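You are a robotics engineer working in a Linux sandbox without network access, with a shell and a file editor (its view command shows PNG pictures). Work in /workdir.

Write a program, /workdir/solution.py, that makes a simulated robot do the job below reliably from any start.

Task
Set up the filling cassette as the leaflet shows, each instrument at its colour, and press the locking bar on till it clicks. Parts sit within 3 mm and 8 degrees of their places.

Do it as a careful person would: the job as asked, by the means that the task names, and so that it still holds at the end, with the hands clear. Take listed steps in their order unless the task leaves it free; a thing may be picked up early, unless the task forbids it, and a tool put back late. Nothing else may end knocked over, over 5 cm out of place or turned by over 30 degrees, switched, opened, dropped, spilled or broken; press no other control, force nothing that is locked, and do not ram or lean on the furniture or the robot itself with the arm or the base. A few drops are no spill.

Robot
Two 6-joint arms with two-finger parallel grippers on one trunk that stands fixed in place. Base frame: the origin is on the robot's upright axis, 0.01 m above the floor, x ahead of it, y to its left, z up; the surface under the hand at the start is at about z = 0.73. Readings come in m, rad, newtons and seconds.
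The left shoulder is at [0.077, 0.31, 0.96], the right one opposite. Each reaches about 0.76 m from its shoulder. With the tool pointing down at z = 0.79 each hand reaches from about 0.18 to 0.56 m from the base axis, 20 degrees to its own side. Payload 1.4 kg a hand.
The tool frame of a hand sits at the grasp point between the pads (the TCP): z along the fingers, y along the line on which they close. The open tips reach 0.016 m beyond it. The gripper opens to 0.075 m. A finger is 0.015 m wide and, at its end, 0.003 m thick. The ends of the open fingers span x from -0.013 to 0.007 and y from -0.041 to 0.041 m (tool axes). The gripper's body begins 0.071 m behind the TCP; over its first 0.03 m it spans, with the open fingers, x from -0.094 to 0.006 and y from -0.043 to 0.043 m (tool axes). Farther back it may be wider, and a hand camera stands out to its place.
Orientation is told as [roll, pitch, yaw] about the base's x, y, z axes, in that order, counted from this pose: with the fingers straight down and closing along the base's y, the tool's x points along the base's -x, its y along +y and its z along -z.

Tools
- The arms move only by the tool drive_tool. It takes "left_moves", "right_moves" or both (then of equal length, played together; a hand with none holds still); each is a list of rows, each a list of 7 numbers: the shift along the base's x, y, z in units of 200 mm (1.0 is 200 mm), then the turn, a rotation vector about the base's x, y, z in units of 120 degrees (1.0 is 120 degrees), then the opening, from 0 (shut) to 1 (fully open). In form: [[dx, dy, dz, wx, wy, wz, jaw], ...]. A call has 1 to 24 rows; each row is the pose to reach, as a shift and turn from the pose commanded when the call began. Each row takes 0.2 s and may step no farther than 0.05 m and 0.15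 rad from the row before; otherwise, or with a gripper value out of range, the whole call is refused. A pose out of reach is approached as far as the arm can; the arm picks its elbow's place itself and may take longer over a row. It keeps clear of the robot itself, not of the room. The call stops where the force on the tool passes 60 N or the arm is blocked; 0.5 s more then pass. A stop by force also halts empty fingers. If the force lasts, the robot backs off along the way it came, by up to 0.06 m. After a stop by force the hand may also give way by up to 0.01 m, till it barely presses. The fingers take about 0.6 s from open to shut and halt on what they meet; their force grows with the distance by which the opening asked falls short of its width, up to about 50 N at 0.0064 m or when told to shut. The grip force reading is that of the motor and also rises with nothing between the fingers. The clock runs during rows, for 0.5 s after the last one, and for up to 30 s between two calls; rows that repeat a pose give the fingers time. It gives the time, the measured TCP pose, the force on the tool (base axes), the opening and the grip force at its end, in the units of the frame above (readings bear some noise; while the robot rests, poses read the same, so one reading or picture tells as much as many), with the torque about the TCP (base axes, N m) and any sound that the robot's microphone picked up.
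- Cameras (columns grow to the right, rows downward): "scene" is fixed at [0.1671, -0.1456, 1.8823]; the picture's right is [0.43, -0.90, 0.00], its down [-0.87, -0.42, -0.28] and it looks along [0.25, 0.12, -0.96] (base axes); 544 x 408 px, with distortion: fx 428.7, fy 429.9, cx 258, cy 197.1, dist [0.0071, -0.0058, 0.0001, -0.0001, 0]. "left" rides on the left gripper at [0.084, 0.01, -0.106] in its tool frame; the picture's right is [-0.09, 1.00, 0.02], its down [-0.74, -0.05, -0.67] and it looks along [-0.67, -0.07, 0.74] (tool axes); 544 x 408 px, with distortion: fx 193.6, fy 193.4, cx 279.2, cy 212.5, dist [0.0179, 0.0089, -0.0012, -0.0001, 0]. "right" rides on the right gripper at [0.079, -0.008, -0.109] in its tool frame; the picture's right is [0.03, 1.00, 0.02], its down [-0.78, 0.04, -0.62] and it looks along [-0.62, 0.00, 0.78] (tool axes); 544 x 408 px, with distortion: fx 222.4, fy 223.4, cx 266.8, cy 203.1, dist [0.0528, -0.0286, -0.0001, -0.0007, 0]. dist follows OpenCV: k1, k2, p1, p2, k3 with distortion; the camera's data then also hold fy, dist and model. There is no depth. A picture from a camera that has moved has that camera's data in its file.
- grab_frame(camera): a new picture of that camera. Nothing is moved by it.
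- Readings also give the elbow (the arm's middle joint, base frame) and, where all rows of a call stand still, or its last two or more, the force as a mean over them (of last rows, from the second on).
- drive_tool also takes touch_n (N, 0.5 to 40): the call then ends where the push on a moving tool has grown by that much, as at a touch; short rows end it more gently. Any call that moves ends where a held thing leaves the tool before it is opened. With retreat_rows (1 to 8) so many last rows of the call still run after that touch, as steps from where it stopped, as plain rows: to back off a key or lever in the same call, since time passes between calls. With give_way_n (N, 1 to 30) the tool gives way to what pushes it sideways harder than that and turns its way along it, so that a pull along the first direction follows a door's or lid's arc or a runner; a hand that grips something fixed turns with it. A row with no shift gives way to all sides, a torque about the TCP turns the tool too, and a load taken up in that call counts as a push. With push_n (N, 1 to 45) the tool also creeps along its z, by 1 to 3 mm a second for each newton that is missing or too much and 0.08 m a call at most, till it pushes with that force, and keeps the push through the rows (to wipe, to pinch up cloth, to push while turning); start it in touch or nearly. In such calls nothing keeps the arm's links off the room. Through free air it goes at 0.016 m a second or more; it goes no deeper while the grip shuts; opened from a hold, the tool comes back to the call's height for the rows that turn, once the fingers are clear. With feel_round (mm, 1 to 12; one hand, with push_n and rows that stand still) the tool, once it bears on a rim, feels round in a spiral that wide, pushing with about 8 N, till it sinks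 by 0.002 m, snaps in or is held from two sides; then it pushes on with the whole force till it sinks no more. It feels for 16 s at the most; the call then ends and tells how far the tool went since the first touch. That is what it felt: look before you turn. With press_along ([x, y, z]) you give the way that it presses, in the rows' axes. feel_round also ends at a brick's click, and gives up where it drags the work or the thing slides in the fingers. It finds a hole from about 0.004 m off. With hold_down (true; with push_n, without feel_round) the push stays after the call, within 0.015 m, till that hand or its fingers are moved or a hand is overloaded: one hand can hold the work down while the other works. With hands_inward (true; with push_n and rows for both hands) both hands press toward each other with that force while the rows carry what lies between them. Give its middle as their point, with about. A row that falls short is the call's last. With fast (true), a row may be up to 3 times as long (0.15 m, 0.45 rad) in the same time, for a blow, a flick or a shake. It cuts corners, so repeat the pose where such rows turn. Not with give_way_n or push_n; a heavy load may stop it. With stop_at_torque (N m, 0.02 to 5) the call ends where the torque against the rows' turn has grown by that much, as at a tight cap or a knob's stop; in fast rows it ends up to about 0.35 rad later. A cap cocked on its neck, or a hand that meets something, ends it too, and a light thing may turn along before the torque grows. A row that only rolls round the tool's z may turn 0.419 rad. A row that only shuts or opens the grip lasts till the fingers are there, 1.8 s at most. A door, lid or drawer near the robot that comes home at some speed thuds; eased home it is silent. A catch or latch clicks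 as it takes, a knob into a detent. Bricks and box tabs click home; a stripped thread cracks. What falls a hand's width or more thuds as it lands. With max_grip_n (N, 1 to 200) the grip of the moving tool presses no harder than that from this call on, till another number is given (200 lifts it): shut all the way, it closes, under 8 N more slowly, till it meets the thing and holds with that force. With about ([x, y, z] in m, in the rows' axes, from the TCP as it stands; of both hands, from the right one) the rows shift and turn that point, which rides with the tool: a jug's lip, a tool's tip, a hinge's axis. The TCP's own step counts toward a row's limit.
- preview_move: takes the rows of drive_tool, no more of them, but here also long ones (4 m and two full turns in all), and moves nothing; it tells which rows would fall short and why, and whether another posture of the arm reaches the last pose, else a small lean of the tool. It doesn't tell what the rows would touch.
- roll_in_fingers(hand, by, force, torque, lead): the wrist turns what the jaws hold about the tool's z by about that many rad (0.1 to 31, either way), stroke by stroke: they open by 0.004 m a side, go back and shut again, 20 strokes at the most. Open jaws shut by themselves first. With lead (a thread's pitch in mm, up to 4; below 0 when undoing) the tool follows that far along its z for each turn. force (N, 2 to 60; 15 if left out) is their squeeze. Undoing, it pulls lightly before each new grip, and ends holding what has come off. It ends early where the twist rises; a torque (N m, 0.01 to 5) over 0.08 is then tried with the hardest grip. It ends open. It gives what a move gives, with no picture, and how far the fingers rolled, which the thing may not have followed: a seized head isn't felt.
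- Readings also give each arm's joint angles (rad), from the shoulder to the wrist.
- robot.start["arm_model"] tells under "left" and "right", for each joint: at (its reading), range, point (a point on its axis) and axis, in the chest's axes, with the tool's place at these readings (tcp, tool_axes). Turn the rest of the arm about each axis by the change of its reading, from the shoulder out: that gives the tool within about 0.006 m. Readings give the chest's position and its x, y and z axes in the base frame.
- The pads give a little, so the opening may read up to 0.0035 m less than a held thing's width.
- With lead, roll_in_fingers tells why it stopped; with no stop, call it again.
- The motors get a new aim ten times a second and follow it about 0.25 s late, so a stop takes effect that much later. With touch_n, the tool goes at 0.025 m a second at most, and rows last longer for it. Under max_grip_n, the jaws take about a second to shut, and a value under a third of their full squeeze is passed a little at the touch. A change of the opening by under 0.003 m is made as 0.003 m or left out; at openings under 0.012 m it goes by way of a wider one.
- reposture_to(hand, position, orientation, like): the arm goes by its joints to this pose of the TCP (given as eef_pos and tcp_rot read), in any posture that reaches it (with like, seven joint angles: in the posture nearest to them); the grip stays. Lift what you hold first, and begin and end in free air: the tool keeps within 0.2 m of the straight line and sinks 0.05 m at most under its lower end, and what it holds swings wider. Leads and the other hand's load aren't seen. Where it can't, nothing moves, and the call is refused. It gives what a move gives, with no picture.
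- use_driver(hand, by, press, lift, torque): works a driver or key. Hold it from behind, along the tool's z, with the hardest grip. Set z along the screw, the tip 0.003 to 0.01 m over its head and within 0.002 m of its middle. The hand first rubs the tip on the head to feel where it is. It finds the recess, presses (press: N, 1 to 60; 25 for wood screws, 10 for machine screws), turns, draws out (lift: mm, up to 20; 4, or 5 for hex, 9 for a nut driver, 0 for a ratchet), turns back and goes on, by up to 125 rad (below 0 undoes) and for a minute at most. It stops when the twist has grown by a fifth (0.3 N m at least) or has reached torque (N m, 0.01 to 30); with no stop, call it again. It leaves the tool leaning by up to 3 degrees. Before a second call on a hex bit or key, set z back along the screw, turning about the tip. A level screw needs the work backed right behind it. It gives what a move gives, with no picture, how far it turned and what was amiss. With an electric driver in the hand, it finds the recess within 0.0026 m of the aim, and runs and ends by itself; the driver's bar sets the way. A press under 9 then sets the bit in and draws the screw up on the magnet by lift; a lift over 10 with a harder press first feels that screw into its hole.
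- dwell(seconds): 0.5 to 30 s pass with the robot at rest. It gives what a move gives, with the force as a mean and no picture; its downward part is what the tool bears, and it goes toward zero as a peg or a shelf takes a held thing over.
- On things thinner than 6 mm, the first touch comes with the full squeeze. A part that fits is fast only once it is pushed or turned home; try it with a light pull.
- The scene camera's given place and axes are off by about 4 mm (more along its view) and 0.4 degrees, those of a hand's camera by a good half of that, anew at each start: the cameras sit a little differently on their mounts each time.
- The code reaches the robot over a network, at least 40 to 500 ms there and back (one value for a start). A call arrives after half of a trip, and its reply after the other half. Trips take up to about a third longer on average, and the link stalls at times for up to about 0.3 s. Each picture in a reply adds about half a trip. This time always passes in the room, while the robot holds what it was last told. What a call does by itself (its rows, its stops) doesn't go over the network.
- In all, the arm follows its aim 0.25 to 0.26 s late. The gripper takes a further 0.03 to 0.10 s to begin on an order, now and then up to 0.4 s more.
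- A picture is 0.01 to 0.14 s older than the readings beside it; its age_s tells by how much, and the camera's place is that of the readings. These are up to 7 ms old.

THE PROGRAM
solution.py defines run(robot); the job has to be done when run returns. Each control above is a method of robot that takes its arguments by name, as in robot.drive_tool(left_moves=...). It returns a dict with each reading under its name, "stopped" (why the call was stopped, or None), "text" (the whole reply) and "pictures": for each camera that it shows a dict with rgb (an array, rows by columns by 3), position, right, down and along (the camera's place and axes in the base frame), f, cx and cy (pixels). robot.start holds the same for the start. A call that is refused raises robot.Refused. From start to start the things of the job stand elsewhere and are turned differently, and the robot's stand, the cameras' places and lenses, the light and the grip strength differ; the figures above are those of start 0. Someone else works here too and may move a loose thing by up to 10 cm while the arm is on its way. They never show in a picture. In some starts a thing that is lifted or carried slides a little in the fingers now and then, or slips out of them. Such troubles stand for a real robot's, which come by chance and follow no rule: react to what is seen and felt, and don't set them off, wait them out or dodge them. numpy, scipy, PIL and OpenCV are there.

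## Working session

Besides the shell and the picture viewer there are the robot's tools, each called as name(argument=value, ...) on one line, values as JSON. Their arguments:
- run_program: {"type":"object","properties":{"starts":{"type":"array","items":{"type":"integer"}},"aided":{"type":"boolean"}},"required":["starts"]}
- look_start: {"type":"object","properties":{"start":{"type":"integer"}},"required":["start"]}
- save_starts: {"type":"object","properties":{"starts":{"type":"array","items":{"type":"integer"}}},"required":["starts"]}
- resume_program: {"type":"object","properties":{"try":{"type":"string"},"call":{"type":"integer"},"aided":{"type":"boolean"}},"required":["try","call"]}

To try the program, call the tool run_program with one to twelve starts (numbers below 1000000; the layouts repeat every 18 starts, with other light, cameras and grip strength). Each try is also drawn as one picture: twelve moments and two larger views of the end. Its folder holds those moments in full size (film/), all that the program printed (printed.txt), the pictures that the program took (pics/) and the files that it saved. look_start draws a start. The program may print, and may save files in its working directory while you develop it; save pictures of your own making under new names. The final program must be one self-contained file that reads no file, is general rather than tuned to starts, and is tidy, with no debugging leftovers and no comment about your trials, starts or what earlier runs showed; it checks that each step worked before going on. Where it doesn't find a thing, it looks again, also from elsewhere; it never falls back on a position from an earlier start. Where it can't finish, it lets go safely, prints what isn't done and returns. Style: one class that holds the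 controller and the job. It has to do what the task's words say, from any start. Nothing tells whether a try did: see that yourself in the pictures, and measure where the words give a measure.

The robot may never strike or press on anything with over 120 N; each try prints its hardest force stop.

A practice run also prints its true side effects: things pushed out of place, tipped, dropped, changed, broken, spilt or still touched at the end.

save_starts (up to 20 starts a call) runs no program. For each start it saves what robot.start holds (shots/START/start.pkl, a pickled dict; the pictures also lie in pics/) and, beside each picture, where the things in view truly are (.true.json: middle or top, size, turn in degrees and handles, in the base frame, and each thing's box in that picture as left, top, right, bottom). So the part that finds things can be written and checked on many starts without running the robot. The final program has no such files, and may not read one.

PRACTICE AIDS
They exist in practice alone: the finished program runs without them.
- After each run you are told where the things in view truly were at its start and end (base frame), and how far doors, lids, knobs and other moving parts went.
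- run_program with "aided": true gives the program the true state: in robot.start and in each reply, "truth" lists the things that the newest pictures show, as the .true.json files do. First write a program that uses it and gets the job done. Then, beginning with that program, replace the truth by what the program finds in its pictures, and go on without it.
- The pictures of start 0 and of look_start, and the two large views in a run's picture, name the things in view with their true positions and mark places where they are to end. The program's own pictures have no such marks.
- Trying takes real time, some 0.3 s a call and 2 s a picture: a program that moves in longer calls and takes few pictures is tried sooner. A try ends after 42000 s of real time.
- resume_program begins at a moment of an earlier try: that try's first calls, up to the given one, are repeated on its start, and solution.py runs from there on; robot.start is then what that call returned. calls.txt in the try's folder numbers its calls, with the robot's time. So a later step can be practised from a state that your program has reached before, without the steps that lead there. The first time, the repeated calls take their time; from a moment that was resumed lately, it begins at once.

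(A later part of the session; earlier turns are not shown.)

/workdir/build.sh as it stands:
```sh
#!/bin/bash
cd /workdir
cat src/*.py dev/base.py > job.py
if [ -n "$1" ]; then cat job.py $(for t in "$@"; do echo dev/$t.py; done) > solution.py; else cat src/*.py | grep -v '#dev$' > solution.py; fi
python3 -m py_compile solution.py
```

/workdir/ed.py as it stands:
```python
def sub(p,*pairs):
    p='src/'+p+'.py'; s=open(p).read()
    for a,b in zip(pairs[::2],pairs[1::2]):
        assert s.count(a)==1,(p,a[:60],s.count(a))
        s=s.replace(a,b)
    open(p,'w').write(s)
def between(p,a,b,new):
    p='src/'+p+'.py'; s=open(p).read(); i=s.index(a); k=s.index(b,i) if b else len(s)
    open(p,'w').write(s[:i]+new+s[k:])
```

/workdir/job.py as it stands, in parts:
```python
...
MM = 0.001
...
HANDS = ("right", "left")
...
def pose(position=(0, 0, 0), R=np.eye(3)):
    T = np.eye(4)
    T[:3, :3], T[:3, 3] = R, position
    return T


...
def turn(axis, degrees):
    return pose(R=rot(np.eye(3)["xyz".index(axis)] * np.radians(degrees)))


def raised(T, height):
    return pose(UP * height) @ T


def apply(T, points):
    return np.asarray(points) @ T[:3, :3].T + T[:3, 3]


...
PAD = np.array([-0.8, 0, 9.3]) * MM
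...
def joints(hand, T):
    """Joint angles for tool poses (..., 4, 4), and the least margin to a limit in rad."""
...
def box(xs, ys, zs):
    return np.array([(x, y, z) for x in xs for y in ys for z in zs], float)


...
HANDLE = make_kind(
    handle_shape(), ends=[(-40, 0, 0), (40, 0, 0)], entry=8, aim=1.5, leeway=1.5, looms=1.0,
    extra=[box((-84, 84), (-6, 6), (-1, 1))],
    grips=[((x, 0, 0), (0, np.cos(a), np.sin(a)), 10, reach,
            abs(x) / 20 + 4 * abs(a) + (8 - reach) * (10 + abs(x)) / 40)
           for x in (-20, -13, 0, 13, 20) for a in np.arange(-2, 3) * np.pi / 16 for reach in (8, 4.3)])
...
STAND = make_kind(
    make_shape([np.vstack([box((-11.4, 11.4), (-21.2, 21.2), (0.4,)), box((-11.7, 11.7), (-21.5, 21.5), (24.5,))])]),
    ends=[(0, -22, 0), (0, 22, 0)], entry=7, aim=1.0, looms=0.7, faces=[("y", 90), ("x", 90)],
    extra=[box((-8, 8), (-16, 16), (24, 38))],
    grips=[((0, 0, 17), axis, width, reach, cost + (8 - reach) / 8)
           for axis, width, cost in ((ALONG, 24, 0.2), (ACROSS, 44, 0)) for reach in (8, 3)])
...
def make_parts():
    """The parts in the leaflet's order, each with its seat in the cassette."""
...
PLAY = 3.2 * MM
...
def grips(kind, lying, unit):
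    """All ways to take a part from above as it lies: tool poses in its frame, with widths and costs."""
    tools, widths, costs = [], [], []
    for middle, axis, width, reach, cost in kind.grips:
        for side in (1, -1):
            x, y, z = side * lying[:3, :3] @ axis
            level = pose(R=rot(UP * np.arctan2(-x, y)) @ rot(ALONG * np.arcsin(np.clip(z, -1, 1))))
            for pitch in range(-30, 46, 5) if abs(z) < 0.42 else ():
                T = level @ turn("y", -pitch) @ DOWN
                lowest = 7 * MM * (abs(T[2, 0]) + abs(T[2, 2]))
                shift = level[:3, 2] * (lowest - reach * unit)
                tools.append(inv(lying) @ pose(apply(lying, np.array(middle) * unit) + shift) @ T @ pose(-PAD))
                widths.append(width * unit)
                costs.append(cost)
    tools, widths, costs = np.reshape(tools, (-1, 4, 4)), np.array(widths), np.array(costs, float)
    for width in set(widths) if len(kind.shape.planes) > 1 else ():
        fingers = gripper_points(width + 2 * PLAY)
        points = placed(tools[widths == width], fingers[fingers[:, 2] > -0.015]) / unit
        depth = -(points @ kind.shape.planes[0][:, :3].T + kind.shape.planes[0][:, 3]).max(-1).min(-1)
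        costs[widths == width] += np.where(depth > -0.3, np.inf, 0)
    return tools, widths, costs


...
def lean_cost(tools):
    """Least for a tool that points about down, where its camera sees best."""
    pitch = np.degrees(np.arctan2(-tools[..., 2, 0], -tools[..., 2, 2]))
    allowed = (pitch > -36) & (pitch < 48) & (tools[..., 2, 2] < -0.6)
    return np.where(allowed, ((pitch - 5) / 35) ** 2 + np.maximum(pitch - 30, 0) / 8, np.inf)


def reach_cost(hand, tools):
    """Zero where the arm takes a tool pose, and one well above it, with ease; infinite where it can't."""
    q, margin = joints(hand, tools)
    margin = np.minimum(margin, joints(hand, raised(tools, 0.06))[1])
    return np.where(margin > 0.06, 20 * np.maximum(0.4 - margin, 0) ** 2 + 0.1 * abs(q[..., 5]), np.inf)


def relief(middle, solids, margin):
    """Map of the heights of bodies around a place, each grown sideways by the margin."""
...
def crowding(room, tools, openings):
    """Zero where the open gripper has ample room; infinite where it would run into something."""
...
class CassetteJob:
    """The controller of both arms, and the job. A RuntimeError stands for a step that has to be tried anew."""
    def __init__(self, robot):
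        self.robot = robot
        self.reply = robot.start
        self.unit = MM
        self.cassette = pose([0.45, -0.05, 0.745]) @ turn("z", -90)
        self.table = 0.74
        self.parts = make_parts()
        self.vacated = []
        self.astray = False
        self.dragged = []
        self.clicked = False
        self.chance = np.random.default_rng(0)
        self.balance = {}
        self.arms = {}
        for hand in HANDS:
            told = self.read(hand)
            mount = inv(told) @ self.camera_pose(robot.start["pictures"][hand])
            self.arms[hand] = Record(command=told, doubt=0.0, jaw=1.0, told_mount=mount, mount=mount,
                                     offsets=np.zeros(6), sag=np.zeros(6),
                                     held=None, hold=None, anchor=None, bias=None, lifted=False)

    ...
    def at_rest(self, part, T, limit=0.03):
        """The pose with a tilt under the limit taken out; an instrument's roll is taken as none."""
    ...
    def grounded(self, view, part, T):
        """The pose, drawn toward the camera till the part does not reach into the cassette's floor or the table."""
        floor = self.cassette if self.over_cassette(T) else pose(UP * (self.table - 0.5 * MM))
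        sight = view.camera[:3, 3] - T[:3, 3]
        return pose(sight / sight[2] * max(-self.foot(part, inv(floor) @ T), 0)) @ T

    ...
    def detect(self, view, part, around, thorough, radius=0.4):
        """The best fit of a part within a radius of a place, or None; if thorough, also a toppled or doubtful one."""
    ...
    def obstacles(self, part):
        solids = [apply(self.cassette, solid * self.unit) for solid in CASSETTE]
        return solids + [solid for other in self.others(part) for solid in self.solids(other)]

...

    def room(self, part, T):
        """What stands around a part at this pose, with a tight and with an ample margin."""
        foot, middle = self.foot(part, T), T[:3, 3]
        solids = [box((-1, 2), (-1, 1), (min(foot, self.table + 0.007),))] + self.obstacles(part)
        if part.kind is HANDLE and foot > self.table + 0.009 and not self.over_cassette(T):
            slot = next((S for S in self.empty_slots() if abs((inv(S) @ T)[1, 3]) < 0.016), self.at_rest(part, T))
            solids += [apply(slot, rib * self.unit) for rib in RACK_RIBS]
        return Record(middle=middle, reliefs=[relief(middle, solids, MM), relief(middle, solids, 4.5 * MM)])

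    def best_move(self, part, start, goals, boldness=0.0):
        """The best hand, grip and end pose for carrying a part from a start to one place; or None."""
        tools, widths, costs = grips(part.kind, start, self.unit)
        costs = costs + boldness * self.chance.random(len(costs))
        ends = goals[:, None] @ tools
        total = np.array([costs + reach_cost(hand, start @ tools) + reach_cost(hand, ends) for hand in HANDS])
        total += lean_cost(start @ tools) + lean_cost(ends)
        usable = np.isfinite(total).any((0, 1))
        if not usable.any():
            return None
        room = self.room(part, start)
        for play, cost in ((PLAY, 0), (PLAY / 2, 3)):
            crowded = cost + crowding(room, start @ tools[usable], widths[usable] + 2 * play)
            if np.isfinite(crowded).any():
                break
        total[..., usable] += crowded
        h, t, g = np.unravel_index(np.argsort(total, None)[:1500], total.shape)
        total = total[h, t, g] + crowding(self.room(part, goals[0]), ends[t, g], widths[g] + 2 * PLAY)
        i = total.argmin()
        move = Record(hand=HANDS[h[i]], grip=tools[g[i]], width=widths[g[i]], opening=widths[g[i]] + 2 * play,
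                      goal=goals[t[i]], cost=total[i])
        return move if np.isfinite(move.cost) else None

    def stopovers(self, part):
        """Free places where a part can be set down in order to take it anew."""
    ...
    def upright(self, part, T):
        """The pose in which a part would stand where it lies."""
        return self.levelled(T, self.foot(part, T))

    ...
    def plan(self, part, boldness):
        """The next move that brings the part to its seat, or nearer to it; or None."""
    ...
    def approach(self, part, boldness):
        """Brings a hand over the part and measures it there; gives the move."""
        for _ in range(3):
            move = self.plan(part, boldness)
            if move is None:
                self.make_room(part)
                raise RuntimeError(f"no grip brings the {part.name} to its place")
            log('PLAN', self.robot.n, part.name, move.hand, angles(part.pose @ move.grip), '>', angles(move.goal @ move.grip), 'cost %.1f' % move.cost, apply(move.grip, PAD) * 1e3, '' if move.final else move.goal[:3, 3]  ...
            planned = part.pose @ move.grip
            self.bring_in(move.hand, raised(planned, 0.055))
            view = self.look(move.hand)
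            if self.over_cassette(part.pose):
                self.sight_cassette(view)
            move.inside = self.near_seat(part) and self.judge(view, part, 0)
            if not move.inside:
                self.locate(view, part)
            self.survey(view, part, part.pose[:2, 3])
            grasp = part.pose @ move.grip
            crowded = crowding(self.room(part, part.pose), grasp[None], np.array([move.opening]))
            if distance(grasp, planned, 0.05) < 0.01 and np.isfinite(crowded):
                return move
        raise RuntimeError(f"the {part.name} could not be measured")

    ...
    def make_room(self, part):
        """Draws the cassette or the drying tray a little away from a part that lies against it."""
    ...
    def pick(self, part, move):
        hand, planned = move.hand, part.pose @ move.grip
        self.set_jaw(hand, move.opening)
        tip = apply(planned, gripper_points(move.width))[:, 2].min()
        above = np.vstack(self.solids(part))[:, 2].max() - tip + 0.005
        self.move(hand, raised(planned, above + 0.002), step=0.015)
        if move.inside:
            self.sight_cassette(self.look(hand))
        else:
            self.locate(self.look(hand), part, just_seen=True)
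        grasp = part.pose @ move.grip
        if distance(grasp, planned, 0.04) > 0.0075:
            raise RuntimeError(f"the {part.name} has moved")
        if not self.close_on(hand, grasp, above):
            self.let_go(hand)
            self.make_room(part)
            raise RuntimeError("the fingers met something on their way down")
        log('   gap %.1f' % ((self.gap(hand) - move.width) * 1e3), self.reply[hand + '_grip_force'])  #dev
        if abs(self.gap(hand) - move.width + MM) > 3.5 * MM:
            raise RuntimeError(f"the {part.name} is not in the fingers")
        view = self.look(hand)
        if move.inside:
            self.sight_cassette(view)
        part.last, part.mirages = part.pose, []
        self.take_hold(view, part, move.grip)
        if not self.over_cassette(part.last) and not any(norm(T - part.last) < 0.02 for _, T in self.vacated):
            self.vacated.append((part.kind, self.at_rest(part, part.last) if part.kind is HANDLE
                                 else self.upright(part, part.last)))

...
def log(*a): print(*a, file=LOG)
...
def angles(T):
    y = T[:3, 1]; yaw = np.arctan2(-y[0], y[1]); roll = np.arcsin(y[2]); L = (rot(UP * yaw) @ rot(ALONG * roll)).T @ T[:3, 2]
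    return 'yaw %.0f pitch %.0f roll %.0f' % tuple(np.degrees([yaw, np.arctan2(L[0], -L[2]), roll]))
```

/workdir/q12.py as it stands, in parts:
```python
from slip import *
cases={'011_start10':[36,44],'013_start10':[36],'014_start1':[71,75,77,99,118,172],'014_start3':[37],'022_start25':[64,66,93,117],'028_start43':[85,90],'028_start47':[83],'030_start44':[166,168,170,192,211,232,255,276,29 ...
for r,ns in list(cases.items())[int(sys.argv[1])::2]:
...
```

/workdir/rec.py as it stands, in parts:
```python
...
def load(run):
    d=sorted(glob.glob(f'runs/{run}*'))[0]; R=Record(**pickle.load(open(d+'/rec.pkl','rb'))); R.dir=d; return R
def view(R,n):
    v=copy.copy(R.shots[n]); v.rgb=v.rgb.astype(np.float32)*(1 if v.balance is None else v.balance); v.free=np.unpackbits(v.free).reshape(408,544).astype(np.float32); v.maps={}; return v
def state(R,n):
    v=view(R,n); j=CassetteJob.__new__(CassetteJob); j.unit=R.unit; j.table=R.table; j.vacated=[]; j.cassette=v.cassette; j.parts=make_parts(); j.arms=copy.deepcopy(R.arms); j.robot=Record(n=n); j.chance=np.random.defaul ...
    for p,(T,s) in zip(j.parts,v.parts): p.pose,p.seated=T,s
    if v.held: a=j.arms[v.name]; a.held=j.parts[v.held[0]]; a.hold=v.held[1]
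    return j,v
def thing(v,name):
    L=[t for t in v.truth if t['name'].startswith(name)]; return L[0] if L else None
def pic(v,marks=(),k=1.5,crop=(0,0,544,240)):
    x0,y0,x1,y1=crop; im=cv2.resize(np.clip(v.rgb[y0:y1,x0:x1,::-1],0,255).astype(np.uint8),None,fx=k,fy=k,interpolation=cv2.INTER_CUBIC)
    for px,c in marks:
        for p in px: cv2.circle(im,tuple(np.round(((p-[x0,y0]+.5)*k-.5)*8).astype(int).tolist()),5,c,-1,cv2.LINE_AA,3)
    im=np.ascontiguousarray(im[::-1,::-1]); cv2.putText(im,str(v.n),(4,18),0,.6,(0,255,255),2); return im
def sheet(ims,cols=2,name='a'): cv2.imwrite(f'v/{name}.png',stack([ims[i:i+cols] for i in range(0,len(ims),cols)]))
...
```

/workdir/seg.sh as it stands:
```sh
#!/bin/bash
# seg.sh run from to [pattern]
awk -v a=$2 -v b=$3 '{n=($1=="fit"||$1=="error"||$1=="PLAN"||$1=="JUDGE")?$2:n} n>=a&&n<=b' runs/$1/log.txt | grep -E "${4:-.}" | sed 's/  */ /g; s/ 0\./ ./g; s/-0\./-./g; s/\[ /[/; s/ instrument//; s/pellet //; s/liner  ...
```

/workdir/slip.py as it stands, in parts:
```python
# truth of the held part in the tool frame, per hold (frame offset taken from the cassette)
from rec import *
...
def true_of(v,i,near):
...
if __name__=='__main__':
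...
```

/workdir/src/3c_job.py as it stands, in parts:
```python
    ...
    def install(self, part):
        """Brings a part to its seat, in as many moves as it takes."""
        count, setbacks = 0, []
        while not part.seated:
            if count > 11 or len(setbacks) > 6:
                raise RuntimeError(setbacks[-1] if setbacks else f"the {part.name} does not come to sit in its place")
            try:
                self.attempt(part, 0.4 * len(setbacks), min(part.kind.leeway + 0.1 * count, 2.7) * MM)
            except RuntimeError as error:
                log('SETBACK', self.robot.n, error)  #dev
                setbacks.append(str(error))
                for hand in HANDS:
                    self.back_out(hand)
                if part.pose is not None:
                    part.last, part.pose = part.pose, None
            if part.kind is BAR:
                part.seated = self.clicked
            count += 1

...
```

```bash
cd /workdir && cat > q13.py <<'E'
from slip import *
for r,n in (('014_start1',75),('014_start3',37)):
    R=load(r); S=sorted(R.shots); nx=R.shots[S[S.index(n)+1]]; print([None if T is None else (T[:3,3]*1e3,T[2,2]) for T,_ in nx.parts[:2]])
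    j,v=state(R,n); i=[i for i in (0,1) if nx.parts[i][0] is not None and nx.parts[i][0][2,2]<-.7][0]; j.parts[1-i].pose=None
    f=j.detect(v,j.parts[i],nx.parts[i][0][:2,3],True,0.06); print(f and (f.pose[:3,3]*1e3,f.pose[2,2],f.edge))
E
OMP_NUM_THREADS=1 python3 q13.py; grep -h -o "GIVEUP.*" /dev/null; grep "GIVEUP" runs/0{17,18,20,21,22,26,27,28,29,30}*/log.txt | cut -c6-120; grep -n "def gripper_points" -B22 -A22 src/*.py | cut -d- -f3- | cut -c1-130
```

```text
[(array([ 370. , -307.2,  783.1]), np.float64(-0.8885684545055604)), (array([ 387.6, -333. ,  738.2]), np.float64(1.0))]
(array([ 387.6, -334.4,  738.8]), np.float64(0.9999925505514394), np.float64(0.7357287744334315))
[(array([ 329.3, -438.3,  740.3]), np.float64(0.9999999999999999)), (array([ 330. , -442.1,  750.1]), np.float64(-0.9999999999999999))]
(array([ 329.3, -438.3,  740.3]), np.float64(0.9999992328133877), np.float64(0.6389040080034342))
017_start19/log.txt:GIVEUP 256 blue instrument no grip brings the blue instrument to its place
017_start21/log.txt:GIVEUP 296 purple instrument no grip brings the purple instrument to its place
017_start21/log.txt:GIVEUP 425 pellet holder the pellet holder is not where it was
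017_start23/log.txt:GIVEUP 403 pellet holder the pellet holder could not be measured
017_start38/log.txt:GIVEUP 487 pellet holder no grip brings the pellet holder to its place
018_start21/log.txt:GIVEUP 443 liner cup the liner cup is not where it was
018_start23/log.txt:GIVEUP 667 liner cup the liner cup could not be measured
018_start24/log.txt:GIVEUP 492 white instrument no grip brings the white instrument to its place
018_start24/log.txt:GIVEUP 861 bur stand the fingers met something on their way down
018_start28/log.txt:GIVEUP 1060 bur stand the bur stand has turned too far in the fingers
018_start38/log.txt:GIVEUP 1027 bur stand the bur stand does not go in
020_start24/log.txt:GIVEUP 274 blue instrument no grip brings the blue instrument to its place
020_start24/log.txt:GIVEUP 1308 locking bar the locking bar does not go in
020_start25/log.txt:GIVEUP 294 yellow instrument the fingers met something on their way down
020_start26/log.txt:GIVEUP 532 bur stand no grip brings the bur stand to its place
020_start28/log.txt:GIVEUP 83 rail no grip brings the rail to its place
020_start28/log.txt:GIVEUP 126 rail no grip brings the rail to its place
020_start28/log.txt:GIVEUP 152 red instrument no grip brings the red instrument to its place
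020_start28/log.txt:GIVEUP 177 orange instrument no grip brings the orange instrument to its place
020_start28/log.txt:GIVEUP 653 yellow instrument the yellow instrument does not go in
020_start28/log.txt:GIVEUP 928 green instrument the green instrument does not come to sit in its place
020_start28/log.txt:GIVEUP 1197 blue instrument the blue instrument does not come to sit in its place
020_start28/log.txt:GIVEUP 1460 purple instrument the purple instrument does not come to sit in its place
020_start28/log.txt:GIVEUP 1708 white instrument no grip brings the white instrument to its place
020_start28/log.txt:GIVEUP 1984 black instrument the black instrument does not come to sit in its place
020_start28/log.txt:GIVEUP 2140 liner cup the liner cup could not be measured
020_start29/log.txt:GIVEUP 121 rail no grip brings the rail to its place
020_start29/log.txt:GIVEUP 263 red instrument a pose is out of reach
020_start29/log.txt:GIVEUP 460 orange instrument a pose is out of reach
020_start29/log.txt:GIVEUP 761 yellow instrument the yellow instrument does not come to sit in its place
020_start29/log.txt:GIVEUP 1027 blue instrument the blue instrument could not be measured
020_start29/log.txt:GIVEUP 1399 black instrument the black instrument could not be measured
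020_start31/log.txt:GIVEUP 276 rail dropped for a test
020_start31/log.txt:GIVEUP 608 orange instrument the orange instrument does not come to sit in its place
020_start31/log.txt:GIVEUP 870 yellow instrument no grip brings the yellow instrument to its place
020_start31/log.txt:GIVEUP 1315 white instrument the white instrument does not come to sit in its place
020_start31/log.txt:GIVEUP 1598 black instrument dropped for a test
020_start31/log.txt:GIVEUP 2089 locking bar no grip brings the locking bar to its place
022_start25/log.txt:GIVEUP 225 rail no grip brings the rail to its place
022_start26/log.txt:GIVEUP 440 pellet holder the pellet holder is not in the fingers
022_start27/log.txt:GIVEUP 447 white instrument the fingers met something on their way down
022_start34/log.txt:GIVEUP 403 purple instrument the fingers met something on their way down
026_start34/log.txt:GIVEUP 145 red instrument no grip brings the red instrument to its place
028_start37/log.txt:GIVEUP 518 bur stand no grip brings the bur stand to its place
028_start41/log.txt:GIVEUP 592 black instrument the fingers met something on their way down
029_start41/log.txt:GIVEUP 396 pellet holder no grip brings the pellet holder to its place
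030_start38/log.txt:GIVEUP 501 bur stand no grip brings the bur stand to its place
030_start41/log.txt:GIVEUP 702 bur stand no grip brings the bur stand to its place
030_start42/log.txt:GIVEUP 304 purple instrument no grip brings the purple instrument to its place
030_start44/log.txt:GIVEUP 317 rail the fingers met something on their way down
    quaternion = Rotation.from_matrix(B[:3, :3] @ A[:3, :3].T).as_quat()
    swing += wrap(2 * np.arctan2(quaternion[2], quaternion[3]) - swing)
    lean = rotvec(rot(-UP * swing) @ B[:3, :3] @ A[:3, :3].T)
    start, end = apply(A, -WRIST_TO_TCP), apply(B, -WRIST_TO_TCP)
    angle = np.hypot(swing, norm(lean))
    count = int(max((norm(end - start) + 0.12 * abs(swing) + 0.18 * norm(lean)) / step, angle / 0.13)) + 1
    poses = []
    for t in np.arange(1, count + 1) / count:
        T = pose(start + t * (end - start), rot(UP * swing * t) @ rot(lean * t) @ A[:3, :3]) @ pose(WRIST_TO_TCP)
        T[2, 3] = A[2, 3] + t * (B[2, 3] - A[2, 3])
        poses.append(T)
    return poses


def gripper_hulls(gap):
    """Convex pieces of the fingers and of the gripper's body, in the tool frame."""
    sections = [(16.3, -8, 3.3), (0, -21, 5.5), (-13, -31, 7), (-45, -55, 22), (-56, -92, 25), (-70, -92, 25)]
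    rings = [[(x, y, z) for x in (back, 6.5) for y in (0, thick)] for z, back, thick in sections]
    pieces = [np.array(a + b) * MM + [0, gap / 2, 0] for a, b in zip(rings, rings[1:])]
    return pieces + [p * [1, -1, 1] for p in pieces] + [box((-94, 7), (-50, 50), (-130, -56)) * MM]


src/1a_geo.py:160:def gripper_points(gap):
    """Points on the fingers, the gripper's body and the camera, in the tool frame."""
    hulls = gripper_hulls(gap) + [box((0, 95), (-24, 24), (-135, -100)) * MM]
    lines = [np.linspace(a, b, int(norm(a - b) / (0.006 - 0.2 * hull[:, 2].max())) + 2)
             for hull in hulls for i, a in enumerate(hull) for j, b in enumerate(hull[:i]) if i ^ j in (1, 2, 4)]
    return np.unique(np.vstack(lines).round(5), axis=0)
```

```bash
cd /workdir && cat > q14.py <<'E'
from slip import *
C=[('017_start19',256,6),('017_start21',296,7),('017_start38',487,10),('018_start24',492,8),('020_start24',274,6),('020_start26',532,12),('020_start28',83,0),('020_start29',121,1),('022_start25',225,0),('028_start37',518,12),('030_start38',501,12),('030_start38',493,12),('030_start41',702,12),('030_start41',690,12),('030_start42',304,7),('030_start42',288,7)]
out=[]
for r,n,i in C:
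    R=load(r); n=max(m for m in R.shots if m<=n); j,v=state(R,n)
    if i<2 and j.parts[i].pose is not None: i=1-i
    p=j.parts[i]; p.pose=None
    l=[l for l in open(R.dir+'/log.txt') if l.startswith('  found') and p.name in l and int(l.split()[1])<=n][-1]; xy=np.array(l.split('[')[1].split()[:2],float)/1e3
    f=j.detect(v,p,xy,True,0.06)
    if not f: print(r,'none'); continue
    p.pose=j.grounded(v,p,j.at_rest(p,f.pose))
    # vacated: first known pose of each part that has been held
    vac=[]
    for k,q in enumerate(j.parts):
        h=[m for m in sorted(R.shots) if m<=n and R.shots[m].held and R.shots[m].held[0]==k]
        if h:
            T=R.shots[max(m for m in R.shots if m<h[0])].parts[k][0]; vac.append((k,j.at_rest(q,T) if q.kind is HANDLE else j.upright(q,T)))
    out.append((r,n,i,j.unit,j.table,j.cassette,[(q.pose,q.seated) for q in j.parts],vac))
    print(r,n,p.name,(inv(j.cassette)@p.pose)[:3,3]/j.unit,p.pose[2,:3],flush=True)
pickle.dump(out,open('nogrip.pkl','wb'))
E
OMP_NUM_THREADS=1 python3 q14.py; cat > q15.py <<'E'
from slip import *
def cases():
  for r,n,i,unit,table,cas,parts,vac in pickle.load(open('nogrip.pkl','rb')):
    j=CassetteJob.__new__(CassetteJob); j.unit,j.table,j.cassette=unit,table,cas; j.parts=make_parts(); j.chance=np.random.default_rng(0)
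    for p,(T,s) in zip(j.parts,parts): p.pose,p.seated=T,s
    j.vacated=[(j.parts[k].kind,T) for k,T in vac]; yield r,n,j,j.parts[i]
if __name__=='__main__':
  for r,n,j,p in cases():
    for b in map(float,sys.argv[1:]):
        t=time.time(); m=j.plan(p,b)
        if m: break
    print(r,n,p.name,b,m and (m.hand,angles(p.pose@m.grip),apply(m.grip,PAD)*1e3,m.final,round(float(m.cost),1),m.goal[2,2].round(1).item()),'%.0fs'%(time.time()-t),flush=True)
E
OMP_NUM_THREADS=1 python3 q15.py 0
```

```text
017_start19 256 blue instrument [-151.6    7.    -0.6] [0. 0. 1.]
017_start21 296 purple instrument [-152.9   -8.4   -1.4] [0. 0. 1.]
017_start38 487 pellet holder [159.4 -48.3   6.5] [-0.  1.  0.]
018_start24 492 white instrument [-4.6 61.8 18.1] [0. 0. 1.]
020_start24 274 blue instrument [-75.   -1.1  24.7] [0. 0. 1.]
020_start26 532 bur stand [165.2 120.8   8.4] [-1.  0. -0.]
020_start28 83 rail [-38.7 158.6  36. ] [ 0.  0. -1.]
020_start29 121 rail [-24.   39.6   0.4] [-0.  0.  1.]
022_start25 none
028_start37 518 bur stand [168.  185.3   6.1] [-1.  0.  0.]
030_start38 501 bur stand [105.   64.7  21.1] [-0.9  0.  -0.4]
030_start38 493 bur stand [105.   64.4  21. ] [-0.9  0.  -0.4]
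030_start41 702 bur stand [102.   61.1  21.3] [0.1 1.  0.2]
030_start41 690 bur stand [119.9  52.5  16.6] [-1.   0.3  0.1]
030_start42 304 purple instrument [-56.9   4.6  24. ] [0. 0. 1.]
030_start42 288 purple instrument [-56.7   5.1  22.7] [0. 0. 1.]
017_start19 256 blue instrument 0.0 None 1s
017_start21 296 purple instrument 0.0 None 1s
017_start38 487 pellet holder 0.0 ('right', 'yaw -81 pitch 5 roll -0', array([-0. ,  3.9, 15.8]), False, 3.3, -0.0) 5s
018_start24 492 white instrument 0.0 ('left', 'yaw -83 pitch 45 roll 0', array([20.8,  0. ,  5.4]), True, 16.3, 1.0) 2s
020_start24 274 blue instrument 0.0 ('right', 'yaw 3 pitch 30 roll 0', array([-0. , -0. ,  5.1]), True, 2.0, 1.0) 0s
020_start26 532 bur stand 0.0 None 1s
020_start28 83 rail 0.0 None 0s
020_start29 121 rail 0.0 ('right', 'yaw 86 pitch 5 roll -0', array([-0. ,  0. , 16.7]), True, 0.2, 1.0) 0s
028_start37 518 bur stand 0.0 None 0s
030_start38 501 bur stand 0.0 None 0s
030_start38 493 bur stand 0.0 None 0s
030_start41 702 bur stand 0.0 ('right', 'yaw -87 pitch -25 roll 4', array([-0. ,  1. , 17.8]), False, 3.7, 0.9) 1s
030_start41 690 bur stand 0.0 None 0s
030_start42 304 purple instrument 0.0 ('right', 'yaw 11 pitch 25 roll 11', array([ 0. , -0.9,  4.6]), True, 3.4, 1.0) 0s
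030_start42 288 purple instrument 0.0 ('right', 'yaw 11 pitch 20 roll 11', array([ 0. , -0.8,  4.2]), True, 3.9, 1.0) 0s
```

```bash
cd /workdir && cat > q16.py <<'E'
from q15 import *
for r,n,j,p in cases():
    if r!='030_start42': continue
    T=p.pose; print(T[:3,3]*1e3,T[:2,0]*100,j.cassette[:3,3]*1e3,[((inv(j.cassette)@q.pose)[:3,3]/j.unit) for q in j.parts[4:6]])
    for dz in (1,0,-1,-2,-3):
        print(dz,[ (lambda m:m and round(float(m.cost),1))((setattr(p,'pose',pose([0,dy*MM,dz*MM])@T),j.plan(p,0.4))[1]) for dy in (-3,-2,-1,0,1,2,3)])
R=load('030_start42'); v=R.shots[304]; c=thing(v,'filling'); t=thing(v,'purple'); print(apply(inv(pose(c['centre'])@turn('z',c['yaw'])),t['centre'])/R.unit,t['yaw']-c['yaw'],t['foot_top_z'],thing(v,'yellow')['foot_top_z'])
E
OMP_NUM_THREADS=1 python3 q16.py; ./seg.sh 030_start42 302 304 | grep -v purple
```

```text
[518.6  28.  777.1] [98.1 19.5] [520.  -31.3 752.1] [array([-63.8,  -0.1,  14.7]), array([-37.8,  -0. ,  14.7])]
1 [2.1, 2.0, 2.1, 2.2, 2.1, 2.1, 2.2]
0 [5.9, 5.2, 3.6, 3.6, 3.2, 2.5, 2.8]
-1 [6.0, 5.6, 3.9, 4.1, 3.8, 2.6, 2.5]
-2 [9.5, 13.2, 6.4, 4.8, 4.3, 3.5, 3.9]
-3 [None, None, None, None, None, None, 4.5]
[519.1  27.9 775.7] [98.1 19.4] [520.  -31.3 752.1] [array([-63.8,  -0.1,  14.7]), array([-37.8,  -0. ,  14.7])]
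1 [6.1, 5.4, 3.8, 3.9, 3.7, 2.5, 2.6]
0 [7.7, 8.9, 4.1, 4.0, 3.9, 2.8, 3.1]
-1 [None, 13.2, 6.4, 4.5, 4.3, 3.9, 3.8]
-2 [None, None, None, None, None, None, 4.3]
-3 [None, None, None, None, None, None, 10.4]
[-56.5   6.   12.5] 184.0 [0.765, 0.783] [0.757, 0.771]
 confirm 304 [0.6, .56, .66, .6]
```

```bash
cd /workdir && cat > q17.py <<'E'
from ed import *
sub('2c_plan','if abs(z) < 0.42 else ():','if abs(z) < 0.6 else ():','costs.append(cost)','costs.append(cost + 30 * max(abs(z) - 0.4, 0))')
sub('3b_job','''    def room(self, part, T):
        """What stands around a part at this pose, with a tight and with an ample margin."""
''','''    def room(self, part, T, slack=0):
        """What stands around a part at this pose, with an ample margin and a tight one, less the slack in mm."""
''','''        return Record(middle=middle, reliefs=[relief(middle, solids, MM), relief(middle, solids, 4.5 * MM)])
''','''        tight = cv2.erode(relief(middle, solids, MM), None, iterations=2 * slack) - slack * MM
        return Record(middle=middle, reliefs=[np.maximum(tight, ground), relief(middle, solids, 4.5 * MM)])
''','''        solids = [box((-1, 2), (-1, 1), (min(foot, self.table + 0.007),))] + self.obstacles(part)
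''','''        ground = min(foot, self.table + 0.007)
        solids = [box((-1, 2), (-1, 1), (ground,))] + self.obstacles(part)
''','room = self.room(part, start)','room = self.room(part, start, self.slack)')
sub('3c_job','''                self.make_room(part)
                raise RuntimeError(f"no grip''','''                self.make_room(part)
                self.slack = min(self.slack + 1, 4)
                raise RuntimeError(f"no grip''','self.room(part, part.pose), grasp','self.room(part, part.pose, self.slack), grasp',
'part.last, part.mirages = part.pose, []','part.last, part.mirages, self.slack = part.pose, [], 0')
sub('3a_job','''        self.dragged = []
''','''        self.dragged = []
        self.slack = 0
''')
E
python3 q17.py; ./build.sh full drop; sed -i 's/j.vacated=\[\]; j.cassette/j.vacated=[]; j.slack=0; j.cassette/' rec.py; sed -i 's/for b in map(float,sys.argv\[1:\]):/for b in range(5):/; s/m=j.plan(p,b)/j.slack=b; m=j.plan(p,0)/' q15.py; OMP_NUM_THREADS=1 python3 q15.py
```

```text
017_start19 256 blue instrument 4 ('left', 'yaw 7 pitch 10 roll 0', array([13.7,  0. ,  3.6]), True, 7.4, 1.0) 2s
017_start21 296 purple instrument 4 ('right', 'yaw 0 pitch 20 roll 0', array([21. ,  0. ,  4.5]), True, 6.5, 1.0) 2s
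017_start38 487 pellet holder 0 ('right', 'yaw -81 pitch 5 roll -0', array([-0. ,  3.9, 15.8]), False, 3.3, -0.0) 6s
018_start24 492 white instrument 0 ('left', 'yaw -83 pitch 45 roll 0', array([20.8,  0. ,  5.4]), True, 16.3, 1.0) 2s
020_start24 274 blue instrument 0 ('right', 'yaw 3 pitch 30 roll 0', array([-0. , -0. ,  5.1]), True, 2.0, 1.0) 0s
020_start26 532 bur stand 3 ('right', 'yaw 20 pitch 35 roll -0', array([-1.3, -0. , 17.9]), False, 9.4, 0.9) 1s
020_start28 83 rail 1 ('right', 'yaw -43 pitch 10 roll 0', array([0. , 0. , 9.8]), False, 20.9, -1.0) 0s
020_start29 121 rail 0 ('right', 'yaw 86 pitch 5 roll -0', array([-0. ,  0. , 16.7]), True, 0.2, 1.0) 0s
028_start37 518 bur stand 4 None 0s
030_start38 501 bur stand 3 ('right', 'yaw -80 pitch -10 roll -0', array([-4.9, -0. , 13.7]), False, 10.6, -0.0) 1s
030_start38 493 bur stand 3 ('right', 'yaw -81 pitch -10 roll -0', array([-4.9,  0. , 13.7]), False, 10.3, -0.0) 1s
030_start41 702 bur stand 0 ('right', 'yaw -87 pitch -25 roll 4', array([-0. ,  1. , 17.8]), False, 3.7, 0.9) 1s
030_start41 690 bur stand 3 ('right', 'yaw 3 pitch 10 roll 16', array([-4.7,  0. , 18. ]), False, 4.5, 0.0) 1s
030_start42 304 purple instrument 0 ('right', 'yaw 11 pitch 25 roll 11', array([ 0. , -0.9,  4.6]), True, 3.4, 1.0) 0s
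030_start42 288 purple instrument 0 ('right', 'yaw 11 pitch 20 roll 11', array([ 0. , -0.8,  4.2]), True, 3.9, 1.0) 0s
```

```bash
cd /workdir && sed -i 's/if count > 11 or len(setbacks) > 6:/if count > 14 or len(setbacks) > 8:/' src/3c_job.py && ./build.sh full drop && cp -r src src_v8a
```

```text
(no output)
```

run_program(starts=[41,38,42,44], aided=true)

```text
start 41: the program ran to its end; ended at 1064 s after 639 calls; force stops 0; side effects: none; picture: runs/031_start41/film.png
truly, at the start (base frame, m): filling cassette middle [0.414, 0.006, 0.761], turned -87.0 degrees; silicone rail middle [0.347, -0.31, 0.759], turned 95.0 degrees; silicone rail middle [0.394, -0.318, 0.759], turned -80.0 degrees; red mirror middle [0.45, 0.264, 0.765], turned -89.0 degrees; orange explorer middle [0.448, 0.354, 0.765], turned -89.0 degrees; yellow pocket probe middle [0.452, 0.204, 0.765], turned -89.0 degrees; green excavator middle [0.447, 0.413, 0.765], turned -89.0 degrees; blue plugger middle [0.451, 0.234, 0.765], turned -89.0 degrees; purple burnisher middle [0.449, 0.324, 0.765], turned -89.0 degrees; white liner applicator middle [0.448, 0.383, 0.765], turned -89.0 degrees; black composite paddle middle [0.45, 0.293, 0.765], turned -89.0 degrees; red bur stand middle [0.513, -0.244, 0.769], turned -58.0 degrees; liner cup middle [0.516, -0.322, 0.763], turned 93.0 degrees; pellet holder middle [0.534, -0.367, 0.767], turned 61.0 degrees; locking bar middle [0.465, -0.305, 0.757], turned 92.0 degrees; cream fittings tray middle [0.445, -0.309, 0.748], turned -84.0 degrees
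truly, at the end (base frame, m): filling cassette middle [0.414, 0.006, 0.761], turned -87.0 degrees; silicone rail middle [0.371, 0.029, 0.759], turned 93.0 degrees; silicone rail middle [0.454, 0.033, 0.759], turned -87.0 degrees; red mirror middle [0.405, 0.125, 0.764], turned -88.0 degrees; orange explorer middle [0.409, 0.098, 0.764], turned -88.0 degrees; yellow pocket probe middle [0.41, 0.072, 0.764], turned -88.0 degrees; green excavator middle [0.413, 0.045, 0.764], turned -87.0 degrees; blue plugger middle [0.414, 0.018, 0.764], turned -88.0 degrees; purple burnisher middle [0.415, -0.009, 0.764], turned -87.0 degrees; white liner applicator middle [0.416, -0.035, 0.764], turned 93.0 degrees; black composite paddle middle [0.416, -0.062, 0.764], turned -87.0 degrees; red bur stand middle [0.477, -0.112, 0.769], turned -87.0 degrees; liner cup middle [0.417, -0.115, 0.764], turned 156.0 degrees; pellet holder middle [0.358, -0.117, 0.767], turned 108.0 degrees; locking bar middle [0.412, 0.031, 0.781], turned 93.0 degrees; cream fittings tray middle [0.445, -0.309, 0.748], turned -84.0 degrees
The cassette is set up, and the locking bar has clicked.
real 1112 s, 639 calls, 208 pictures, not seated: []

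start 38: the program ran to its end; ended at 1295 s after 686 calls; force stops 0; side effects: none; picture: runs/031_start38/film.png
truly, at the start (base frame, m): filling cassette middle [0.469, 0.002, 0.753], turned -81.0 degrees; silicone rail middle [0.466, -0.325, 0.752], turned 108.0 degrees; silicone rail middle [0.507, -0.329, 0.752], turned 116.0 degrees; red mirror middle [0.457, 0.268, 0.756], turned -103.0 degrees; orange explorer middle [0.475, 0.347, 0.756], turned -103.0 degrees; yellow pocket probe middle [0.446, 0.216, 0.756], turned -103.0 degrees; green excavator middle [0.487, 0.399, 0.756], turned -103.0 degrees; blue plugger middle [0.469, 0.32, 0.756], turned -103.0 degrees; purple burnisher middle [0.452, 0.242, 0.756], turned -103.0 degrees; white liner applicator middle [0.481, 0.372, 0.756], turned -103.0 degrees; black composite paddle middle [0.463, 0.293, 0.756], turned -103.0 degrees; red bur stand middle [0.563, -0.217, 0.761], turned -148.0 degrees; liner cup middle [0.566, -0.284, 0.756], turned 128.0 degrees; pellet holder middle [0.605, -0.368, 0.759], turned -99.0 degrees; locking bar middle [0.535, -0.305, 0.752], turned 111.0 degrees; cream fittings tray middle [0.52, -0.311, 0.742], turned -69.0 degrees
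truly, at the end (base frame, m): filling cassette middle [0.469, 0.002, 0.753], turned -81.0 degrees; silicone rail middle [0.428, 0.018, 0.752], turned 99.0 degrees; silicone rail middle [0.502, 0.031, 0.752], turned 99.0 degrees; red mirror middle [0.45, 0.107, 0.756], turned -81.0 degrees; orange explorer middle [0.455, 0.084, 0.756], turned -81.0 degrees; yellow pocket probe middle [0.459, 0.06, 0.756], turned -81.0 degrees; green excavator middle [0.463, 0.037, 0.756], turned -81.0 degrees; blue plugger middle [0.466, 0.012, 0.756], turned -81.0 degrees; purple burnisher middle [0.471, -0.011, 0.756], turned -80.0 degrees; white liner applicator middle [0.475, -0.035, 0.756], turned -80.0 degrees; black composite paddle middle [0.479, -0.058, 0.756], turned -80.0 degrees; red bur stand middle [0.537, -0.096, 0.76], turned -80.0 degrees; liner cup middle [0.484, -0.105, 0.755], turned -138.0 degrees; pellet holder middle [0.432, -0.114, 0.759], turned 177.0 degrees; locking bar middle [0.465, 0.024, 0.771], turned 99.0 degrees; cream fittings tray middle [0.52, -0.311, 0.742], turned -69.0 degrees
The cassette is set up, and the locking bar has clicked.
real 1304 s, 686 calls, 224 pictures, not seated: []

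start 42: the program ran to its end; ended at 843 s after 482 calls; force stops 0; side effects: none; picture: runs/031_start42/film.png
truly, at the start (base frame, m): filling cassette middle [0.527, -0.026, 0.761], turned -83.0 degrees; silicone rail middle [0.463, -0.393, 0.759], turned 100.0 degrees; silicone rail middle [0.494, -0.381, 0.759], turned 98.0 degrees; red mirror middle [0.5, 0.244, 0.764], turned -92.0 degrees; orange explorer middle [0.504, 0.335, 0.764], turned -92.0 degrees; yellow pocket probe middle [0.498, 0.184, 0.764], turned -92.0 degrees; green excavator middle [0.506, 0.395, 0.764], turned -92.0 degrees; blue plugger middle [0.503, 0.305, 0.764], turned -92.0 degrees; purple burnisher middle [0.505, 0.364, 0.764], turned 88.0 degrees; white liner applicator middle [0.499, 0.214, 0.764], turned 88.0 degrees; black composite paddle middle [0.501, 0.274, 0.764], turned -92.0 degrees; red bur stand middle [0.582, -0.289, 0.768], turned 151.0 degrees; liner cup middle [0.591, -0.36, 0.763], turned -59.0 degrees; pellet holder middle [0.616, -0.434, 0.767], turned 88.0 degrees; locking bar middle [0.54, -0.352, 0.759], turned 103.0 degrees; cream fittings tray middle [0.525, -0.366, 0.748], turned -73.0 degrees
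truly, at the end (base frame, m): filling cassette middle [0.527, -0.026, 0.761], turned -84.0 degrees; silicone rail middle [0.483, -0.006, 0.759], turned 97.0 degrees; silicone rail middle [0.566, 0.003, 0.759], turned 96.0 degrees; red mirror middle [0.514, 0.093, 0.764], turned -83.0 degrees; orange explorer middle [0.517, 0.066, 0.764], turned 97.0 degrees; yellow pocket probe middle [0.52, 0.04, 0.764], turned -83.0 degrees; green excavator middle [0.522, 0.012, 0.764], turned -84.0 degrees; blue plugger middle [0.525, -0.015, 0.764], turned -83.0 degrees; purple burnisher middle [0.528, -0.042, 0.764], turned -83.0 degrees; white liner applicator middle [0.532, -0.068, 0.764], turned 97.0 degrees; black composite paddle middle [0.536, -0.096, 0.764], turned -83.0 degrees; red bur stand middle [0.584, -0.134, 0.768], turned -124.0 degrees; liner cup middle [0.537, -0.148, 0.763], turned 6.0 degrees; pellet holder middle [0.479, -0.154, 0.767], turned 173.0 degrees; locking bar middle [0.54, -0.352, 0.759], turned 103.0 degrees; cream fittings tray middle [0.525, -0.366, 0.748], turned -73.0 degrees
Stopped: no grip brings the bur stand to its place. Not done: bur stand, locking bar.
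real 866 s, 482 calls, 161 pictures, not seated: ['bur stand', 'locking bar']

start 44: the program ran to its end; ended at 1093 s after 631 calls; force stops 0; side effects: none; picture: runs/031_start44/film.png
truly, at the start (base frame, m): filling cassette middle [0.441, -0.083, 0.749], turned -84.0 degrees; silicone rail middle [0.374, -0.419, 0.747], turned -94.0 degrees; silicone rail middle [0.437, -0.398, 0.747], turned 82.0 degrees; red mirror middle [0.397, 0.192, 0.753], turned -79.0 degrees; orange explorer middle [0.38, 0.281, 0.753], turned -79.0 degrees; yellow pocket probe middle [0.41, 0.131, 0.753], turned -79.0 degrees; green excavator middle [0.368, 0.342, 0.753], turned -79.0 degrees; blue plugger middle [0.386, 0.251, 0.753], turned -79.0 degrees; purple burnisher middle [0.404, 0.162, 0.753], turned -79.0 degrees; white liner applicator middle [0.374, 0.311, 0.753], turned -79.0 degrees; black composite paddle middle [0.392, 0.221, 0.753], turned -79.0 degrees; red bur stand middle [0.53, -0.35, 0.757], turned 116.0 degrees; liner cup middle [0.519, -0.409, 0.751], turned -52.0 degrees; pellet holder middle [0.531, -0.476, 0.755], turned -56.0 degrees; locking bar middle [0.471, -0.411, 0.747], turned 84.0 degrees; grey drying tray middle [0.389, 0.236, 0.744], turned -79.0 degrees
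truly, at the end (base frame, m): filling cassette middle [0.441, -0.092, 0.749], turned -82.0 degrees; silicone rail middle [0.48, -0.061, 0.748], turned -82.0 degrees; silicone rail middle [0.396, -0.072, 0.748], turned 98.0 degrees; red mirror middle [0.425, 0.029, 0.753], turned -82.0 degrees; orange explorer middle [0.429, 0.001, 0.753], turned -82.0 degrees; yellow pocket probe middle [0.433, -0.026, 0.753], turned -82.0 degrees; green excavator middle [0.436, -0.053, 0.753], turned -82.0 degrees; blue plugger middle [0.439, -0.08, 0.753], turned -82.0 degrees; purple burnisher middle [0.443, -0.108, 0.753], turned -83.0 degrees; white liner applicator middle [0.449, -0.135, 0.753], turned -82.0 degrees; black composite paddle middle [0.451, -0.163, 0.753], turned -82.0 degrees; red bur stand middle [0.516, -0.207, 0.757], turned -82.0 degrees; liner cup middle [0.455, -0.214, 0.752], turned 40.0 degrees; pellet holder middle [0.396, -0.223, 0.756], turned 19.0 degrees; locking bar middle [0.438, -0.067, 0.769], turned 98.0 degrees; cream fittings tray middle [0.452, -0.413, 0.736], turned -97.0 degrees
The cassette is set up, and the locking bar has clicked.
real 1142 s, 631 calls, 194 pictures, not seated: []
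```

```bash
cd /workdir && grep -v "^ *fit\|cassette \[\|error\|clear\|  gap\|down \|confirm\|search" runs/031_start42/log.txt | cut -c1-150 | tail -32; grep DROP runs/030_start42/log.txt; python3 drops.py 031 | cut -c1-200; cat > q18.py <<'E'
from slip import *
R=load('031_start42'); S=[n for n in sorted(R.shots) if R.shots[n].name!='scene']
sheet([pic(view(R,n),k=1.5,crop=(0,20,544,220)) for n in S[-2:]])
E
OMP_NUM_THREADS=1 python3 q18.py
```

```text
  JUDGE 412 liner cup False [-0.2  0.2 -0. ] 0.68
   at grasp [-0.3 -0.5  1.   1.8  5.4  1. ]
  JUDGE 434 liner cup True [ 0.9 -0.4 -0. ] 0.62
PLAN 434 bur stand right yaw 61 pitch 25 roll 0 > yaw 6 pitch 25 roll -0 cost 2.5 [ 0.  -0.  18.7] 
   at grasp [ 0.6  0.   0.9 -0.9 -0.   0.6]
DROP 447 bur stand
SETBACK 447 dropped for a test
  found 449 bur stand [ 577.9 -131.8  763.9] [-1.  -0.1  0.2]
  found 451 bur stand [ 579.3 -158.9  770.7] [ 1.  -0.2 -0.2]
SETBACK 451 no grip brings the bur stand to its place
  found 453 bur stand [ 576.7 -132.5  764.4] [-1.  -0.2  0.2]
  found 455 bur stand [ 577.5 -158.6  771.7] [ 1.  -0.2 -0.2]
SETBACK 455 no grip brings the bur stand to its place
  found 457 bur stand [ 575.9 -156.5  770.5] [-1.   0.2 -0.2]
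  found 459 bur stand [ 578.4 -157.7  770.9] [-1.   0.2 -0.2]
SETBACK 459 no grip brings the bur stand to its place
  found 461 bur stand [ 577.  -159.   771.4] [-1.   0.2 -0.2]
  found 463 bur stand [ 577.1 -159.8  771.9] [-1.   0.2 -0.2]
SETBACK 463 no grip brings the bur stand to its place
  found 465 bur stand [ 576.2 -157.8  772.6] [-0.9  0.2 -0.3]
  found 467 bur stand [ 576.4 -157.8  772.7] [-0.9  0.2 -0.3]
SETBACK 467 no grip brings the bur stand to its place
  found 469 bur stand [ 576.8 -159.4  772.2] [-0.9  0.2 -0.3]
  found 471 bur stand [ 576.9 -159.5  771.8] [-1.   0.2 -0.2]
SETBACK 471 no grip brings the bur stand to its place
  found 473 bur stand [ 576.4 -157.5  771.7] [-0.9  0.2 -0.3]
  found 475 bur stand [ 576.7 -158.   772.1] [-0.9  0.2 -0.3]
SETBACK 475 no grip brings the bur stand to its place
  found 477 bur stand [ 574.7 -132.9  764.8] [-1.  -0.2  0.2]
  found 479 bur stand [ 577.5 -158.9  771.6] [ 1.  -0.2 -0.2]
SETBACK 479 no grip brings the bur stand to its place
GIVEUP 479 bur stand no grip brings the bur stand to its place
DROP 106 red instrument
DROP 159 orange instrument
DROP 221 green instrument
DROP 280 purple instrument
== 031_start38
  ok: rai rai yel! whi bla pel t90 lin bur loc t90
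== 031_start41
  ok: rai t90 rai whi pel lin bur t57! loc t90
== 031_start42
  447 bur st [109 44 25] y140 t103 Sff!451no grip Sff!455no grip Sff!no grip Sff!no grip Sff!no grip Sff!no grip Sff!no grip Sff!no grip 
  ok: rai ora blu pur pel lin
== 031_start44
  ok: rai rai blu! bla pel lin t76 bur loc
```

View /workdir/v/a.png

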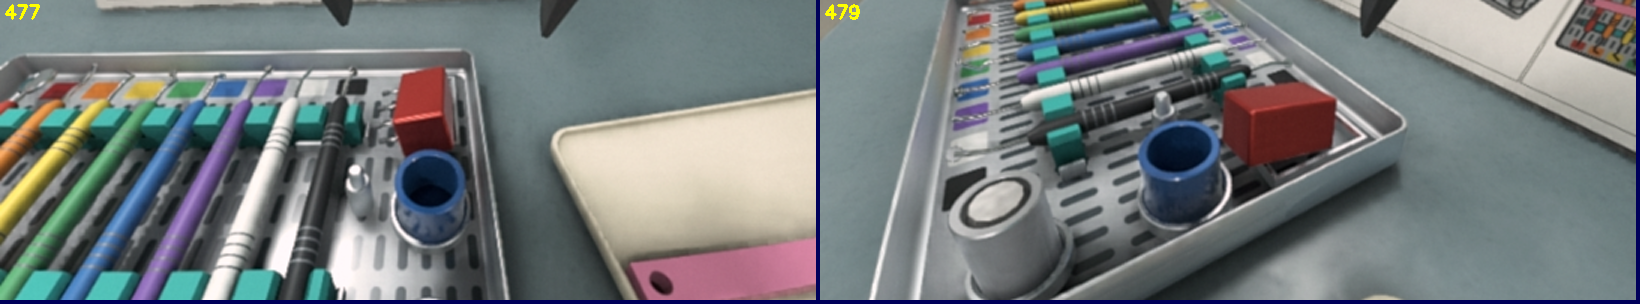

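```bash
cd /workdir && sed -i "s/^C=\[/C=[('031_start42',479,12),('031_start42',477,12),/" q14.py && OMP_NUM_THREADS=1 python3 q14.py | head -2 && OMP_NUM_THREADS=1 python3 q14.py >/dev/null && cat > q19.py <<'E'
from q15 import *
for r,n,j,p in cases():
    if p.kind is not STAND: continue
    tools,widths,costs=grips(p.kind,p.pose,j.unit); S=p.pose@tools
    reach=np.array([reach_cost(h,S)+lean_cost(S) for h in HANDS]); mg=np.array([np.minimum(joints(h,S)[1],joints(h,raised(S,.06))[1]) for h in HANDS])
    print(r,n,p.pose[:3,3]*1e3,len(tools),'reachable',np.isfinite(reach).sum(1),'margin',mg.max(1).round(2).tolist(),'free',[int((np.isfinite(crowding(j.room(p,p.pose,s),S,widths+PLAY))&np.isfinite(reach).any(0)).sum()) for s in range(5)], 'spots',len(j.stopovers(p)))
E
OMP_NUM_THREADS=1 python3 q19.py
```

```text
031_start42 479 bur stand [128.7  42.4  20.9] [-1.   0.2 -0.2]
031_start42 477 bur stand [128.1  42.6  20.1] [-1.   0.2 -0.2]
031_start42 479 [ 577.5 -158.7  771.5] 64 reachable [0 0] margin [-1.65, -3.73] free [0, 0, 0, 0, 0] spots 7
031_start42 477 [ 577.7 -158.   770.6] 64 reachable [0 0] margin [-1.78, -3.27] free [0, 0, 0, 0, 0] spots 7
020_start26 532 [ 572.7 -251.7  743.4] 64 reachable [17  0] margin [1.29, -7.93] free [0, 0, 0, 9, 17] spots 8
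028_start37 518 [ 648.3 -148.   744.2] 64 reachable [0 0] margin [-0.99, -7.46] free [0, 0, 0, 0, 0] spots 9
030_start38 501 [ 544.6 -108.8  761.4] 64 reachable [22  2] margin [0.36, 0.23] free [0, 0, 0, 9, 24] spots 5
030_start38 493 [ 544.3 -108.9  761.2] 64 reachable [24  2] margin [0.39, 0.25] free [0, 0, 0, 18, 26] spots 5
030_start41 702 [ 477.2 -101.1  768.3] 64 reachable [49  6] margin [0.77, 0.85] free [55, 55, 55, 55, 55] spots 6
030_start41 690 [ 469.  -119.9  763.4] 64 reachable [22  0] margin [1.2, -1.12] free [0, 0, 0, 0, 22] spots 6Traceback (most recent call last):
  File "/workdir/q14.py", line 19, in <module>
    print(r,n,p.name,(inv(j.cassette)@p.pose)[:3,3]/j.unit,p.pose[2,:3],flush=True)
    ~~~~~^^^^^^^^^^^^^^^^^^^^^^^^^^^^^^^^^^^^^^^^^^^^^^^^^^^^^^^^^^^^^^^^^^^^^^^^^^
BrokenPipeError: [Errno 32] Broken pipe
Exception ignored on flushing sys.stdout:
BrokenPipeError: [Errno 32] Broken pipe
```

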